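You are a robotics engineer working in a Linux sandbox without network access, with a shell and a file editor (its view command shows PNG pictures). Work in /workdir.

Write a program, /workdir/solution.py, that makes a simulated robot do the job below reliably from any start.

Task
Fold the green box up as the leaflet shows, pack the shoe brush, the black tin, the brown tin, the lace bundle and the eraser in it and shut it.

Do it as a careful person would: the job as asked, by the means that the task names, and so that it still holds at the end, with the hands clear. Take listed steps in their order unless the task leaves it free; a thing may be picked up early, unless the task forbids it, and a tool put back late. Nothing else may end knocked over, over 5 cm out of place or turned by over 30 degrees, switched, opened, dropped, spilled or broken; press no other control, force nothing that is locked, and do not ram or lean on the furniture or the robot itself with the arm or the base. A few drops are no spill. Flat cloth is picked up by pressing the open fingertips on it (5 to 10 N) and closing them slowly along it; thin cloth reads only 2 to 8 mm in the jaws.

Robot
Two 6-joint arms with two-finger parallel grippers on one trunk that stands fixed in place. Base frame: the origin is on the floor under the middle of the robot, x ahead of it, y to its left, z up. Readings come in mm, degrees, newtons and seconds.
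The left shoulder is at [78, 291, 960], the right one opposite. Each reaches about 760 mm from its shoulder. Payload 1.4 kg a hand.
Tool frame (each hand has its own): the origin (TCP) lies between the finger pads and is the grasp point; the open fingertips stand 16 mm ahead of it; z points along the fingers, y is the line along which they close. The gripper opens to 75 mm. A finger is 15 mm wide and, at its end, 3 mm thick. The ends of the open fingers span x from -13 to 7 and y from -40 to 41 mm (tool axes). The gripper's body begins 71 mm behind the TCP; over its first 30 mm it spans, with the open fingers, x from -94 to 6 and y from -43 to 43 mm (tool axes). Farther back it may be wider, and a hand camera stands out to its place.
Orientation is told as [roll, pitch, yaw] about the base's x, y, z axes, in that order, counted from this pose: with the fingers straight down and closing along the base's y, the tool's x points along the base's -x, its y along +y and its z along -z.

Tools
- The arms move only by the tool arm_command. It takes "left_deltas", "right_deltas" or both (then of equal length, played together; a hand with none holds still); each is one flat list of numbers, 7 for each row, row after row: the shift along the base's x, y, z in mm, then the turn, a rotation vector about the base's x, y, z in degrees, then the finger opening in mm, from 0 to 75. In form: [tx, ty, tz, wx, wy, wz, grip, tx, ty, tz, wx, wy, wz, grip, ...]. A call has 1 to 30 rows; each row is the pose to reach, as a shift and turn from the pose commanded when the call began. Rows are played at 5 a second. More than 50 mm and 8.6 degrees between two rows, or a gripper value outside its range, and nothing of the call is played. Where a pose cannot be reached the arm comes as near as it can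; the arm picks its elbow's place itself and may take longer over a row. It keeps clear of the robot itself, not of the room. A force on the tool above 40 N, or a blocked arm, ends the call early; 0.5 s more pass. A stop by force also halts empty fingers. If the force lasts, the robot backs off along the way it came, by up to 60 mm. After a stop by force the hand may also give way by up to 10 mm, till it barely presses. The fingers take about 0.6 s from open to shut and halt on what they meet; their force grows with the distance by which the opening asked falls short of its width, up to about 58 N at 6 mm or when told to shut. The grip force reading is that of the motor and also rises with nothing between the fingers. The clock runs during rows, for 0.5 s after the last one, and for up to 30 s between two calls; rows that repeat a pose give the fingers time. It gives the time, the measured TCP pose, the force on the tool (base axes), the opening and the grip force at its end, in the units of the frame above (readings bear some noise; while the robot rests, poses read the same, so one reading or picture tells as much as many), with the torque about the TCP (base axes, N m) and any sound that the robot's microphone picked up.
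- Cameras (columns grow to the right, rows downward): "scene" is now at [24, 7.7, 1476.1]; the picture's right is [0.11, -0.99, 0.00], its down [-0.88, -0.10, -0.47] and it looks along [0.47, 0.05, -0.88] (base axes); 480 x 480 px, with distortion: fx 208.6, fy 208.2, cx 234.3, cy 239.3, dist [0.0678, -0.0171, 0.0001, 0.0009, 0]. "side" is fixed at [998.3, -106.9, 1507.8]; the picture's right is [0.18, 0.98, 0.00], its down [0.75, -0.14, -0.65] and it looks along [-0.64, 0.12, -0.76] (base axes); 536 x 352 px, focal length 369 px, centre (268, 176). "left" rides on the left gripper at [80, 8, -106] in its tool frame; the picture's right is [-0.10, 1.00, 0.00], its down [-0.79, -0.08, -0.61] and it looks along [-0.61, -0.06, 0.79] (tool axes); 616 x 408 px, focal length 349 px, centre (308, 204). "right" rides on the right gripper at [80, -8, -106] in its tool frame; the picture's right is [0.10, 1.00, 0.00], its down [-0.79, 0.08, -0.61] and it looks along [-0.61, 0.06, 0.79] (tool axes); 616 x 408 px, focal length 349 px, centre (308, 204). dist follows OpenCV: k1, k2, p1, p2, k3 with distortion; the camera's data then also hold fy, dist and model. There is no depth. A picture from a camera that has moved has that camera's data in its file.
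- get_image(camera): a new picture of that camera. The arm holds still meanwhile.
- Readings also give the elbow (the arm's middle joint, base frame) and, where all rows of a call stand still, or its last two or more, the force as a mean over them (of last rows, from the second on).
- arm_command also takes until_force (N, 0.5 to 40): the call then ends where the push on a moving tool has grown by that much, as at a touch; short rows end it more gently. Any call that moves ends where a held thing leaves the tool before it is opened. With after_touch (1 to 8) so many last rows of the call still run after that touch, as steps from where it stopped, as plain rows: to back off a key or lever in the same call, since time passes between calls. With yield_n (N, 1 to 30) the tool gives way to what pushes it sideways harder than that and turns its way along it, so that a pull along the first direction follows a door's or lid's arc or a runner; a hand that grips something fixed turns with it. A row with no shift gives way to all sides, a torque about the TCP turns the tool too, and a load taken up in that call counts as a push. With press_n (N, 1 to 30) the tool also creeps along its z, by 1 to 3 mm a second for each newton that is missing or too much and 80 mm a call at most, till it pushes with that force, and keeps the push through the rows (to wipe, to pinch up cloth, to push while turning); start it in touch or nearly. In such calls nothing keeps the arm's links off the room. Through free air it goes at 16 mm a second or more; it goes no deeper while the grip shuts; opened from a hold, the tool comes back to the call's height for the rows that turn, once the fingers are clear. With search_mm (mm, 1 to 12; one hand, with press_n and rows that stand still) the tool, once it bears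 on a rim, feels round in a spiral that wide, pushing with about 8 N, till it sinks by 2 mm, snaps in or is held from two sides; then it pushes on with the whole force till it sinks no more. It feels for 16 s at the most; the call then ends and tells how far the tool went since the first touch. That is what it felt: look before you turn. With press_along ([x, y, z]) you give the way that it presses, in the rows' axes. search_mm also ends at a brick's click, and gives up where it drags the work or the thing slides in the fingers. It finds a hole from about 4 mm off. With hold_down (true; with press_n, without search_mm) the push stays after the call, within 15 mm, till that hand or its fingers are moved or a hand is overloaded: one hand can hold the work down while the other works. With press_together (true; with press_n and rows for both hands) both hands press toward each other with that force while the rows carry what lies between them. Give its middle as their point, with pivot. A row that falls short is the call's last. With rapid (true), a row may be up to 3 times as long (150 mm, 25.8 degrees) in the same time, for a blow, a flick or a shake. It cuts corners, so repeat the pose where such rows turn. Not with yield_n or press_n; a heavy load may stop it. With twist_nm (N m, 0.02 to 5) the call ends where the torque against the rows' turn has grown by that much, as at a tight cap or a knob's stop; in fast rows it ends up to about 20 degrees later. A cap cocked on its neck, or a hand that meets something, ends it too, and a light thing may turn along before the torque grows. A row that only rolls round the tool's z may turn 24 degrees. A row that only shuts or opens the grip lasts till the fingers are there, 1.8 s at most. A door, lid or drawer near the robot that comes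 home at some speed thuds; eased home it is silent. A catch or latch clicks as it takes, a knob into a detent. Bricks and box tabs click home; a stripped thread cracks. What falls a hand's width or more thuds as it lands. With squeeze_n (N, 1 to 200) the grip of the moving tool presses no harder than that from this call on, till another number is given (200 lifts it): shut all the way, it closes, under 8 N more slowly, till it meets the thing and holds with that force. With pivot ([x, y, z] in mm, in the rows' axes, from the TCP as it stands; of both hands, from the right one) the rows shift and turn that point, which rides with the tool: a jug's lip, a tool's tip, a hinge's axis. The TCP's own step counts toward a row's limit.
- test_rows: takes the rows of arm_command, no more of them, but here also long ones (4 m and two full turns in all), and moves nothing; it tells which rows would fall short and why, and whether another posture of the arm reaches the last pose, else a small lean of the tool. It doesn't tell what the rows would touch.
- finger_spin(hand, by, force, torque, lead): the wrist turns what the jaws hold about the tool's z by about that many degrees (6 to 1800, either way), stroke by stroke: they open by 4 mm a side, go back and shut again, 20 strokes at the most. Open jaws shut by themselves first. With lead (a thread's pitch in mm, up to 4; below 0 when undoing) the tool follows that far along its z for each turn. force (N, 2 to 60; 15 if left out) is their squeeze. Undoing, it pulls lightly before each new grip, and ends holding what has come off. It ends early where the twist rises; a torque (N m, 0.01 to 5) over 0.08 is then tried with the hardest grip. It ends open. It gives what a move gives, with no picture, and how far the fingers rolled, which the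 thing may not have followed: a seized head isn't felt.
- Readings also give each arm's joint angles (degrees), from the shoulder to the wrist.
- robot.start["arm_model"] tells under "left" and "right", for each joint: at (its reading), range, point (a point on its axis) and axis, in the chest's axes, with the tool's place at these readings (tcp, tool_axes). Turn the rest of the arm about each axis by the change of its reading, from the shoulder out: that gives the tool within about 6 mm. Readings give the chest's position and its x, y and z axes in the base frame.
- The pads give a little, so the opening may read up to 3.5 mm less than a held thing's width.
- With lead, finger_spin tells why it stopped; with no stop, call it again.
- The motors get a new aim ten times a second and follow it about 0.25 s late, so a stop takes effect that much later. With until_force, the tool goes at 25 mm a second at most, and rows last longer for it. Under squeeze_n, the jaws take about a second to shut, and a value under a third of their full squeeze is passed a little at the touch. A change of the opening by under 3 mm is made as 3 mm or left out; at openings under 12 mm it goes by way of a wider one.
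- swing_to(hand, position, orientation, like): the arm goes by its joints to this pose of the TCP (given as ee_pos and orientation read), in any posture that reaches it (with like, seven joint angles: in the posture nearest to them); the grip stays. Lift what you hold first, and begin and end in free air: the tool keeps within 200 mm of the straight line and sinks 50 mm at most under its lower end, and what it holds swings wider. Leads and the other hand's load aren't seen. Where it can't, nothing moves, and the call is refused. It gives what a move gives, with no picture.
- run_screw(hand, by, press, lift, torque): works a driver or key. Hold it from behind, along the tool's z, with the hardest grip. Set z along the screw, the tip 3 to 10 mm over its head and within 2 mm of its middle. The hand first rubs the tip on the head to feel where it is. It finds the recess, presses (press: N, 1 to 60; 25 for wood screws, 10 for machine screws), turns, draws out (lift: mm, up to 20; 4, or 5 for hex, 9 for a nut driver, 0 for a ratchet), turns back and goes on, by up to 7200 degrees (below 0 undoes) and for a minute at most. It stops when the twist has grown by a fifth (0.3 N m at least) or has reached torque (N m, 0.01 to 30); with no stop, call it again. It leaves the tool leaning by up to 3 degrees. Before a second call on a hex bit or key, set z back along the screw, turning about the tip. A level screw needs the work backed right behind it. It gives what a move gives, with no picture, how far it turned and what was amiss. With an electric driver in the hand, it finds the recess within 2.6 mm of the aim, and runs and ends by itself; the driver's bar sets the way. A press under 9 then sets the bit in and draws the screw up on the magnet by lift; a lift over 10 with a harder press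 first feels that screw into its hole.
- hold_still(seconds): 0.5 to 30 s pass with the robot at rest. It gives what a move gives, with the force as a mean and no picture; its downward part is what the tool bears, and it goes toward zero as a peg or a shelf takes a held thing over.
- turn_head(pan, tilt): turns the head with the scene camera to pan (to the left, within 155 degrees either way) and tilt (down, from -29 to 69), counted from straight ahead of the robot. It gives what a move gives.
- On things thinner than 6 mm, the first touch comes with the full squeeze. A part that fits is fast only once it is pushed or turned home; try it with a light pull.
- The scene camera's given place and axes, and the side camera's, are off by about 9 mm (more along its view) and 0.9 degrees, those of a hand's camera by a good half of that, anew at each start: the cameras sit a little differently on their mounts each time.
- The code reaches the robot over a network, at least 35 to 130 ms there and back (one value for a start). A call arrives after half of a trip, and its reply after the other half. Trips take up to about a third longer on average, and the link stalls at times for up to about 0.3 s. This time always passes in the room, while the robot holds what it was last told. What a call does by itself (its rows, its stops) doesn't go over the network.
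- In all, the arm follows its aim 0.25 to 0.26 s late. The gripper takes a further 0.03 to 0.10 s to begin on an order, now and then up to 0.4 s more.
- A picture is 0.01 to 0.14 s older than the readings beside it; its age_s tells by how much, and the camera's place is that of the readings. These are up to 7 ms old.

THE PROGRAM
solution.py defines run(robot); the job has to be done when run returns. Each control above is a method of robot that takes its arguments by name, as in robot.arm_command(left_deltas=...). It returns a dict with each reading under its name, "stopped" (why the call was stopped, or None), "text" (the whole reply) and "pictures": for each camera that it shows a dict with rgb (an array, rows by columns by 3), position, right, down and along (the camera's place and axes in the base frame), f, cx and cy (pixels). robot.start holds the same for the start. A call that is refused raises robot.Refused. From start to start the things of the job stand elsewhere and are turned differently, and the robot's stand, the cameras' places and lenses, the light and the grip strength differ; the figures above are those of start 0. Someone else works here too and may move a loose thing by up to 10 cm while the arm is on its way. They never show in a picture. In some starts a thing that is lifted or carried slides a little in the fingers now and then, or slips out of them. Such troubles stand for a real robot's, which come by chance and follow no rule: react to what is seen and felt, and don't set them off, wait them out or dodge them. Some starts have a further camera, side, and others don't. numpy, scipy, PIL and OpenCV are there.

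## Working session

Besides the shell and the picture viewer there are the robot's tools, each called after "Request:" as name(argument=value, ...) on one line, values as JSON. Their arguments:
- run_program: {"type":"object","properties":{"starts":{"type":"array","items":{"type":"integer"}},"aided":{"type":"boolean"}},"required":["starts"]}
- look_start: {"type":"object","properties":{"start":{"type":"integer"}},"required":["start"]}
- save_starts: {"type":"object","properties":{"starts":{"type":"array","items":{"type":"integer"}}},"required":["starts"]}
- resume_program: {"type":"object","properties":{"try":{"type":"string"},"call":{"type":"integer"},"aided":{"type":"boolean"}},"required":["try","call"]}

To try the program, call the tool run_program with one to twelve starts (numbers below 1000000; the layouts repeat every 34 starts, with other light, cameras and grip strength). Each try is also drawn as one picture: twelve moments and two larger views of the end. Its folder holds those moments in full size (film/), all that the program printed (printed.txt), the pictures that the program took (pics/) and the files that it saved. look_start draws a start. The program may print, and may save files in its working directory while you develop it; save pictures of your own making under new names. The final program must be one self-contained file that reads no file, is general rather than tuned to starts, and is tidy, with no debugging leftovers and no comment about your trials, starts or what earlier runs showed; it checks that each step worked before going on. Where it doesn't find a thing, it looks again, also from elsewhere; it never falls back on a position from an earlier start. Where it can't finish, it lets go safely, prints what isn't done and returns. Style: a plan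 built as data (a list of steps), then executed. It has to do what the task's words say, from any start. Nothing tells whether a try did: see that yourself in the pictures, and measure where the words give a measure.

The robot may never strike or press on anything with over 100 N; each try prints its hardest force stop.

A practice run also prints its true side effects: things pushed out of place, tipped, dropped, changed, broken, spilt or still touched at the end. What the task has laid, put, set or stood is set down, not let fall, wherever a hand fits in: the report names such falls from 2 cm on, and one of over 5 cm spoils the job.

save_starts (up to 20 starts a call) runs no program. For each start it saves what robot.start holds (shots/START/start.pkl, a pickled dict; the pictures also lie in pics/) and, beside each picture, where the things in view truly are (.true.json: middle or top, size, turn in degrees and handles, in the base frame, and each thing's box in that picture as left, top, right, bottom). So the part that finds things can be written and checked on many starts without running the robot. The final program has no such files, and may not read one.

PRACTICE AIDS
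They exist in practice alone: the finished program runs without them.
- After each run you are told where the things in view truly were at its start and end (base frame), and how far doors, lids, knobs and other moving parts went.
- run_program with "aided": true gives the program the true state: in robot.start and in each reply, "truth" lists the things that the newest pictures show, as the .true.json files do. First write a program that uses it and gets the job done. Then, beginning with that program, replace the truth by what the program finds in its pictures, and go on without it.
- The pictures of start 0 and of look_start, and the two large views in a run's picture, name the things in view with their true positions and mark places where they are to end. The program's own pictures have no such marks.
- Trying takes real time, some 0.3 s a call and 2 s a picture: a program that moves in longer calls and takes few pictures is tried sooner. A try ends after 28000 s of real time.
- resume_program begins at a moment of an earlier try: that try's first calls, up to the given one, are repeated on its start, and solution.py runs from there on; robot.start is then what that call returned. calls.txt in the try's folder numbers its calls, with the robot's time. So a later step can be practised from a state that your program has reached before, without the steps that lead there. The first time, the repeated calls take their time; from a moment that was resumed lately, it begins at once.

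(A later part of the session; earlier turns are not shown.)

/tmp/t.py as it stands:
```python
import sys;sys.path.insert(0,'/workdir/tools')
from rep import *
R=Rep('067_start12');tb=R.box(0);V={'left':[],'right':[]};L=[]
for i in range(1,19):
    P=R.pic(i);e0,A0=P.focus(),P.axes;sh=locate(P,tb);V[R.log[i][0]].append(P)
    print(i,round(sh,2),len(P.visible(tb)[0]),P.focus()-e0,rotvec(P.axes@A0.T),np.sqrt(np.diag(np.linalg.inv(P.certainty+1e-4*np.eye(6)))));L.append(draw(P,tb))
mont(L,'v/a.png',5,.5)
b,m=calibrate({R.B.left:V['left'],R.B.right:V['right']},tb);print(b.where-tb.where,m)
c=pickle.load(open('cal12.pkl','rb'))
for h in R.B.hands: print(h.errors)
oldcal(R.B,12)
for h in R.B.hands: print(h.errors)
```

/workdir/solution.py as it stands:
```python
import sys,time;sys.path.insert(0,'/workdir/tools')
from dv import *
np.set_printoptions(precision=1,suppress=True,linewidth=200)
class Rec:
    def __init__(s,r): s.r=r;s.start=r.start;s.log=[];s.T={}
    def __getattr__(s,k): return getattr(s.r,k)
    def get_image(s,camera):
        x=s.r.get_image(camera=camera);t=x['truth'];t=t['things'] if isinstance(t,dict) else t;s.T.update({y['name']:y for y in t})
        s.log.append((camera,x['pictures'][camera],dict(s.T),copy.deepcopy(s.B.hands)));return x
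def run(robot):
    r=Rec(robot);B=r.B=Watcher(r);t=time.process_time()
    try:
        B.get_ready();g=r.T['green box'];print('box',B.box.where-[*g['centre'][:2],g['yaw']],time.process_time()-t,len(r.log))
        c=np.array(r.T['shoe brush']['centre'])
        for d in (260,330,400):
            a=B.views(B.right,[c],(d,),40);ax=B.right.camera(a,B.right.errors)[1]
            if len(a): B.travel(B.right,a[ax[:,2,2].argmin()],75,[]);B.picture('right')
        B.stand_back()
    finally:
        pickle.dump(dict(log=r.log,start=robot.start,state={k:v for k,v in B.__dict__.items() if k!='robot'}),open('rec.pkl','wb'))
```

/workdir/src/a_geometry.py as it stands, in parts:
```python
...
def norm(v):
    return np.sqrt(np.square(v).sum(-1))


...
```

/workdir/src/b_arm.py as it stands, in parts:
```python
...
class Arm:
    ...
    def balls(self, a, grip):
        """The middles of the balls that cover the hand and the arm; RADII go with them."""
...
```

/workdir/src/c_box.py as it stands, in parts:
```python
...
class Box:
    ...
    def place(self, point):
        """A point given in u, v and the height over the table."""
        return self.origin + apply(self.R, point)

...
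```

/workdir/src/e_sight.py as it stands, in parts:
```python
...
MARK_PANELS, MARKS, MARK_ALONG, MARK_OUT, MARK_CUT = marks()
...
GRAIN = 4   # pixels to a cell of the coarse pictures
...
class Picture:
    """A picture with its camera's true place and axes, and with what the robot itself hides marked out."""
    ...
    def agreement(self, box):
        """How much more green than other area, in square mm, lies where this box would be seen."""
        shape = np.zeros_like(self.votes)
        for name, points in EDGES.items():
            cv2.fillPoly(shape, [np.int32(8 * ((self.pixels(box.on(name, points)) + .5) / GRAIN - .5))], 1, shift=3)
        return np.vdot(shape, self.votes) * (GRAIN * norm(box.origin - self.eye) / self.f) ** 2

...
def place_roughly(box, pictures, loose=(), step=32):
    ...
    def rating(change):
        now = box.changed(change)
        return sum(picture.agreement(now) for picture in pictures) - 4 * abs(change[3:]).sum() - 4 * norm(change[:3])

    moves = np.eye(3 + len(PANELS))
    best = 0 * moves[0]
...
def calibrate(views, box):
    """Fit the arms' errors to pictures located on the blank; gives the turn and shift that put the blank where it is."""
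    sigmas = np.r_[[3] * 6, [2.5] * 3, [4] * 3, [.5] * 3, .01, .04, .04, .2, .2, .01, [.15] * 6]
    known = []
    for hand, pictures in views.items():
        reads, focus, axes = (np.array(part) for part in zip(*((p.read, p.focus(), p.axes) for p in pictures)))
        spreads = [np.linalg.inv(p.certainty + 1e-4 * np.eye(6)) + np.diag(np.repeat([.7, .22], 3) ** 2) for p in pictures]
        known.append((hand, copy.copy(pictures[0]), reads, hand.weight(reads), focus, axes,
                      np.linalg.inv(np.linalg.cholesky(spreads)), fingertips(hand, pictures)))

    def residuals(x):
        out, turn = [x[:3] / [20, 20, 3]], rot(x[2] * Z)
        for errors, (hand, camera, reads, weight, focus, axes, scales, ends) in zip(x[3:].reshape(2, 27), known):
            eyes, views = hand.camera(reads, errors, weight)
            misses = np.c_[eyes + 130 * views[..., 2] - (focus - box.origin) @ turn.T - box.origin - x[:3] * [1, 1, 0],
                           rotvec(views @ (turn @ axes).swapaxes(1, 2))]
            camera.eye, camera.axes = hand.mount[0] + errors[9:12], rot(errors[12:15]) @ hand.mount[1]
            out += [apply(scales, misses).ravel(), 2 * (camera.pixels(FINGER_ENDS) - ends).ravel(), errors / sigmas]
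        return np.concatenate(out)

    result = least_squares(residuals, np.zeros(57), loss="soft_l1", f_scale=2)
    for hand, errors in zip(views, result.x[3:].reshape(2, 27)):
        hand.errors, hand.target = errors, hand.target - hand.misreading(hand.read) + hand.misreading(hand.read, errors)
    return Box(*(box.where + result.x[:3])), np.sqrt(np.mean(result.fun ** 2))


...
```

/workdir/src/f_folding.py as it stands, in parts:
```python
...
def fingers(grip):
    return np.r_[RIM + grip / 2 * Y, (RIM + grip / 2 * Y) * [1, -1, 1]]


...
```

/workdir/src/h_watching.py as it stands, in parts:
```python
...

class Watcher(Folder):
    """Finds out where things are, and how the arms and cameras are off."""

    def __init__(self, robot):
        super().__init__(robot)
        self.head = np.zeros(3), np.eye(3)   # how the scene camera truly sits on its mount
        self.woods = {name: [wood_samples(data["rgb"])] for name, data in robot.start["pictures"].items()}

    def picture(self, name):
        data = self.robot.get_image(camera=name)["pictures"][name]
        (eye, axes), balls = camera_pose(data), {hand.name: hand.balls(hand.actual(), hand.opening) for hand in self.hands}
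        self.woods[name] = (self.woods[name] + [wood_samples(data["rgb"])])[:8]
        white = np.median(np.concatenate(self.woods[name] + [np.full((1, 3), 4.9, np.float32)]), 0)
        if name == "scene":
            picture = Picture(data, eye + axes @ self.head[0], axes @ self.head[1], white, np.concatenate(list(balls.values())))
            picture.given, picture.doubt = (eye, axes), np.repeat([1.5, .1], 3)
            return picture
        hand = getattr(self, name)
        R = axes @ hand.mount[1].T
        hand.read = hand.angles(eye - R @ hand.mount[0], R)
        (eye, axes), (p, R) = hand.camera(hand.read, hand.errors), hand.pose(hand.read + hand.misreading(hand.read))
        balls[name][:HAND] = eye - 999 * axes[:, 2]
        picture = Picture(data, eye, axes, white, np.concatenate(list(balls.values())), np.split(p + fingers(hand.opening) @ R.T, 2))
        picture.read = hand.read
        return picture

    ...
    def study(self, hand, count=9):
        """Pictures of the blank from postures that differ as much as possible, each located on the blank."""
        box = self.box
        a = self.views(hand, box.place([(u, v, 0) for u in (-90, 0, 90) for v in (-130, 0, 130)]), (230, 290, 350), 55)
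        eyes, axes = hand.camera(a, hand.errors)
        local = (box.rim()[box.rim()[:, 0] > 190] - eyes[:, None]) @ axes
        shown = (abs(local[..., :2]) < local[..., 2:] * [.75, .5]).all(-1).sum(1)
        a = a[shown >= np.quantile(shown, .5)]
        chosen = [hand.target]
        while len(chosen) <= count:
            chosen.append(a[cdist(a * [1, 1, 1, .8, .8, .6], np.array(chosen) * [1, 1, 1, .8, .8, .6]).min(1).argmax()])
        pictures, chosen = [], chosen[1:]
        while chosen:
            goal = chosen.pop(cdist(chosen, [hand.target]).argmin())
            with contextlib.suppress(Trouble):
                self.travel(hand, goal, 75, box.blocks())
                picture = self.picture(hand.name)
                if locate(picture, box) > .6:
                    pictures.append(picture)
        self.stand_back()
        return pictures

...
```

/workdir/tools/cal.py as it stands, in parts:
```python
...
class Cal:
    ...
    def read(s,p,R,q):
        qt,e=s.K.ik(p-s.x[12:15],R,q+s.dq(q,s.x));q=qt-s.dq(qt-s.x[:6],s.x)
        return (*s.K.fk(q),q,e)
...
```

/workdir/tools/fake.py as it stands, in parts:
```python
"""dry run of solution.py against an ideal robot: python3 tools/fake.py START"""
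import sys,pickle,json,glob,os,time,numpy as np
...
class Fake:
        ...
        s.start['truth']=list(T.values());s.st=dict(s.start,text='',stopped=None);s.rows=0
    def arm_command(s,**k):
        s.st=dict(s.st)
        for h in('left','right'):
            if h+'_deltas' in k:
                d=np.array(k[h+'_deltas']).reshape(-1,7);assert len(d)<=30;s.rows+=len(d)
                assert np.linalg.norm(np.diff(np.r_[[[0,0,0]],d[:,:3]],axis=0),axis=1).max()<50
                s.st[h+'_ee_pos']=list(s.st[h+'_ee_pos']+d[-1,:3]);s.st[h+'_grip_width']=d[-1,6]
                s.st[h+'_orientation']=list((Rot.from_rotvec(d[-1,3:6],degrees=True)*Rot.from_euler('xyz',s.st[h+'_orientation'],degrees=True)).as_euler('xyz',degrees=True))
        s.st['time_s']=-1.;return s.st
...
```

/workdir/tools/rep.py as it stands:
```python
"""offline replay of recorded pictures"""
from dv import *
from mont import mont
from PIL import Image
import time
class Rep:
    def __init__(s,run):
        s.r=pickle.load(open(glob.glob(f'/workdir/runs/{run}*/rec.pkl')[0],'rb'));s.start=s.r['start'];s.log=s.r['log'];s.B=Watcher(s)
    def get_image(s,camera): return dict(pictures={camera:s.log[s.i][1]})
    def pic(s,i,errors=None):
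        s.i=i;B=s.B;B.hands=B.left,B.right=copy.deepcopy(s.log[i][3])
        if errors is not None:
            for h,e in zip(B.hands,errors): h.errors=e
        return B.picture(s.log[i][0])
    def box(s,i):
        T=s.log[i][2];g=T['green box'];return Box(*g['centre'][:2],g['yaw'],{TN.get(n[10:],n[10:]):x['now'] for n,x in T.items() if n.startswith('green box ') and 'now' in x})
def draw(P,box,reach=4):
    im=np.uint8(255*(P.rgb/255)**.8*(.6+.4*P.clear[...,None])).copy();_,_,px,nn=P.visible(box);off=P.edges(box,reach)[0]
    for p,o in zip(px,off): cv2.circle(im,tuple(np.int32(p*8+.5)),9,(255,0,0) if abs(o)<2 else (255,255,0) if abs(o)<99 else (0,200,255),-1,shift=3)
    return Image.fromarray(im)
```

View /workdir/v/a.png

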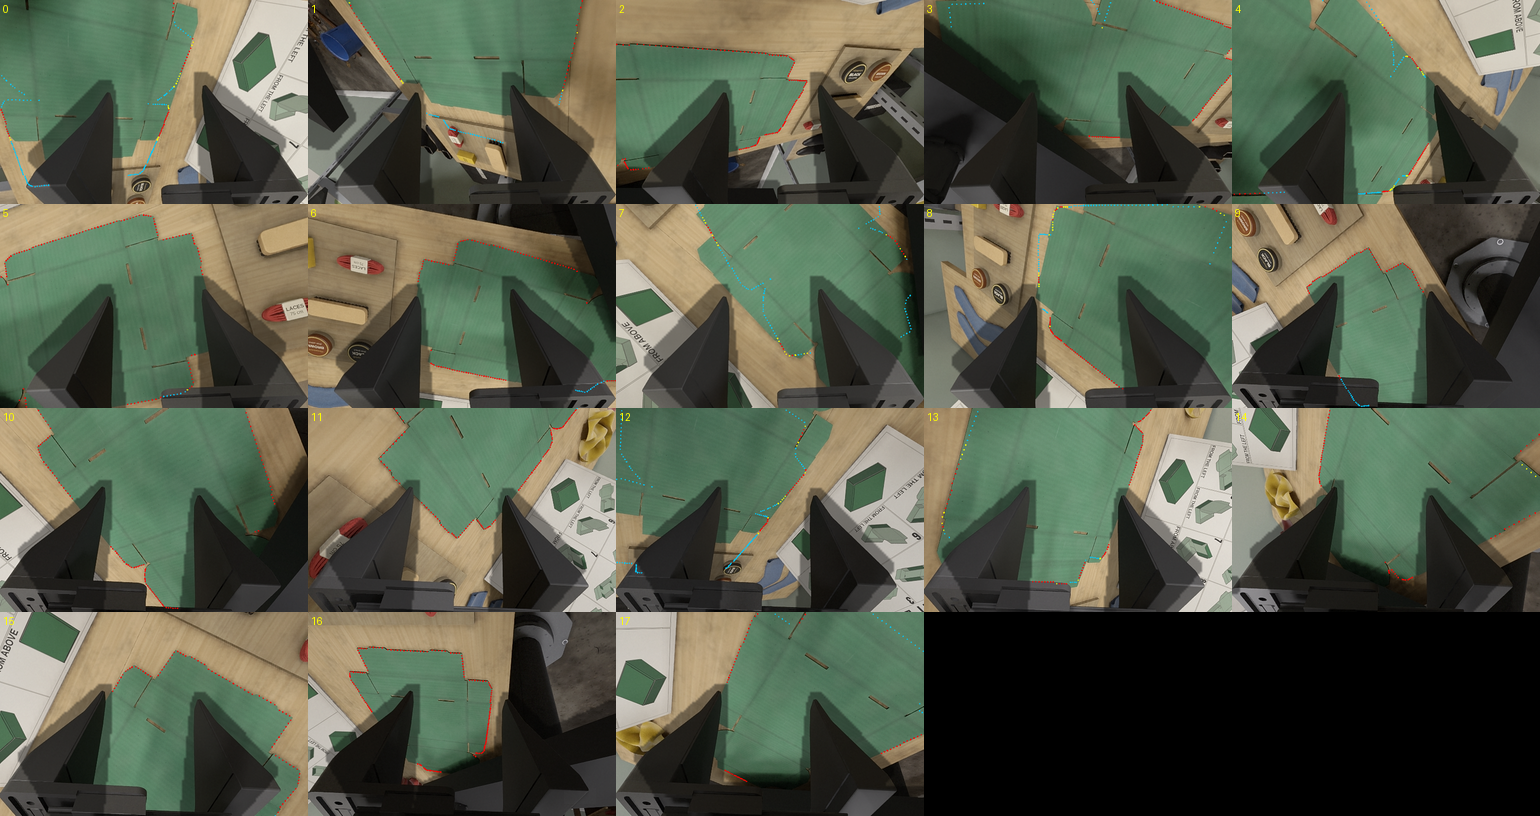

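```bash
cd /workdir; python3 - <<'E'
s=open('src/e_sight.py').read()
s=s.replace('''        """How much more green than other area, in square mm, lies where this box would be seen."""''','''        """How many more cells are green than not where this box would be seen."""''')
s=s.replace("return np.vdot(shape, self.votes) * (GRAIN * norm(box.origin - self.eye) / self.f) ** 2","return np.vdot(shape, self.votes)")
s=s.replace('''        return sum(picture.agreement(now) for picture in pictures) - 4 * abs(change[3:]).sum() - 4 * norm(change[:3])

''','''        return areas @ [picture.agreement(now) for picture in pictures] - 4 * abs(change[3:]).sum() - 4 * norm(change[:3])

    areas = np.array([(GRAIN * norm(box.origin - picture.eye) / picture.f) ** 2 for picture in pictures])
''')
open('src/e_sight.py','w').write(s)
s=open('src/h_watching.py').read()
s=s.replace('''        picture = Picture(data, eye, axes, white, np.concatenate(list(balls.values())), np.split(p + fingers(hand.opening) @ R.T, 2))''','''        parts = [p + points @ R.T for points in (*np.split(fingers(hand.opening), 2), PALM)]
        picture = Picture(data, eye, axes, white, np.concatenate(list(balls.values())), parts)''')
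s=s.replace('''class Watcher(Folder):''','''PALM = np.array(list(itertools.product((-94, 6), (-45, 45), (-69, -100))), float)


class Watcher(Folder):''')
s=s.replace('''(230, 290, 350), 55)''','''(280, 340, 400), 55)''')
s=s.replace('''        local = (box.rim()[box.rim()[:, 0] > 190] - eyes[:, None]) @ axes
        shown = (abs(local[..., :2]) < local[..., 2:] * [.75, .5]).all(-1).sum(1)
''','''        outline = box.place(MARKS[MARK_CUT][::3])
        local = (outline[outline[:, 0] > 190] - eyes[:, None]) @ axes
        shown = (abs(local[..., :2] + local[..., 2:] * [0, .25]) < local[..., 2:] * [.8, .3]).all(-1).sum(1)
''')
open('src/h_watching.py','w').write(s)
E
sed -i 's/;L.append(draw(P,tb))/;L.append(draw(P,tb))/' /tmp/t.py; python3 /tmp/t.py
```

```text
1 0.91 100 [ 2.2 15.8  1.2] [ 2.5  2.4 -0.1] [1.2 4.3 2.2 0.8 0.3 0.4]
2 0.89 83 [-0.1  7.6  2.1] [ 1.7  3.1 -0.4] [2.5 1.6 1.9 0.3 0.5 0.3]
3 0.93 132 [ 2.5  7.9 -7.2] [1.5 3.1 0.3] [1.1 1.5 1.1 0.2 0.2 0.2]
4 0.83 99 [  4.5   8.2 -10.6] [1.5 3.6 0.1] [0.8 0.7 0.7 0.2 0.2 0.1]
5 0.85 57 [10.4 15.  -8.1] [3.6 2.1 0.6] [1.9 1.  1.3 0.4 0.5 0.2]
6 0.91 101 [20.2 14.8  6.5] [4.4 0.5 0.2] [1.1 0.6 0.9 0.2 0.2 0.1]
7 0.83 116 [ 7.   8.7 -0.1] [ 2.5  1.9 -0.3] [1.5 1.9 3.1 0.5 0.4 0.2]
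8 0.88 112 [ 5.4 -7.2  1.4] [-0.3  3.2 -0. ] [1.1 2.  1.1 0.5 0.2 0.1]
9 0.89 86 [  9.9   4.3 -10.9] [2.  2.3 0.3] [1.5 2.4 1.7 0.4 0.5 0.2]
10 0.85 65 [ 0.4 -1.9  3.8] [-0.7  1.8  1. ] [2.3 1.7 5.3 0.5 0.9 0.2]
11 0.9 88 [ 0.4 -2.5  1.6] [0.2 1.  1.5] [1.8 1.1 0.9 0.3 0.4 0.2]
12 0.92 120 [ 5.1  1.  10.5] [ 2.1 -1.2  0.9] [0.8 0.4 1.4 0.2 0.3 0.1]
13 0.89 94 [0.3 2.2 2.6] [ 0.4 -0.2  2.1] [1.3 4.3 2.1 0.7 0.3 0.5]
14 0.9 95 [2.5 0.  6.5] [ 1.6 -1.5  2. ] [0.9 1.4 1.7 0.3 0.3 0.2]
15 0.86 64 [2.5 0.6 2.6] [-0.3 -1.2  2.1] [0.6 0.6 0.9 0.3 0.2 0.1]
16 0.89 87 [ 5.  -0.9  2. ] [-1.4  0.1  1.5] [1.8 2.2 0.8 0.7 0.5 0.2]
17 0.94 162 [ 2.5 -0.3  4.5] [ 1.  -0.5  2.1] [0.9 0.4 1.  0.2 0.1 0.1]
18 0.81 47 [-0.6  4.6  3.8] [ 0.1 -0.1  1.9] [13.7 19.2  6.5  1.3  1.5  0.4]
[-12.8   9.    1.5] 0.6370344845840755
[ 1.7 -1.2  0.6  4.1  0.7  0.5  0.6 -0.7 -1.5  4.3 -1.2  5.1  0.2  0.1 -0.1 -0.   0.  -0.  -0.  -0.1  0.   0.  -0.   0.   0.  -0.1  0. ]
[ 1.1 -0.9 -0.2  0.4  1.2 -1.9 -0.4  0.6 -0.6 -0.2 -0.1  1.1 -0.5  0.3 -0.6 -0.   0.   0.   0.1 -0.   0.   0.  -0.  -0.   0.  -0.1  0. ]
[ 0.3 -1.3  0.7  4.   0.8  0.7 20.8 -2.7 -2.8  4.6 -1.   4.8  0.4 -0.  -0.2 -0.   0.   0.   0.1 -0.   0.   0.  -0.   0.  -0.  -0.1  0. ]
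[-0.4 -0.9  0.4 -0.3  1.  -1.8  1.9  0.9  0.6  0.4  0.2  1.5 -0.4  0.1 -0.7  0.   0.  -0.   0.1 -0.  -0.   0.  -0.   0.   0.1 -0.  -0. ]
```

```bash
cd /workdir; python3 - <<'E'
s=open('src/e_sight.py').read()
s=s.replace("[3] * 6, [2.5] * 3, [4] * 3","1.2, [2.5] * 5, 10, 10, 3, [4] * 3").replace("x[:3] / [20, 20, 3]","x[:3] / [9, 9, 1]")
open('src/e_sight.py','w').write(s)
s=open('solution.py').read()
s=s.replace('''    def get_image(s,camera):
        x=s.r.get_image(camera=camera);''','''    def arm_command(s,**k):
        t=time.time();x=s.r.arm_command(**k);s.ta+=time.time()-t;s.na+=len(k['left_deltas'])//7;return x
    ta=ti=na=0
    def get_image(s,camera):
        t=time.time();x=s.r.get_image(camera=camera);s.ti+=time.time()-t;''').replace("len(r.log))","len(r.log),np.array([r.ti,r.ta,r.na]))")
open('solution.py','w').write(s)
E
```

```text
(no output)
```

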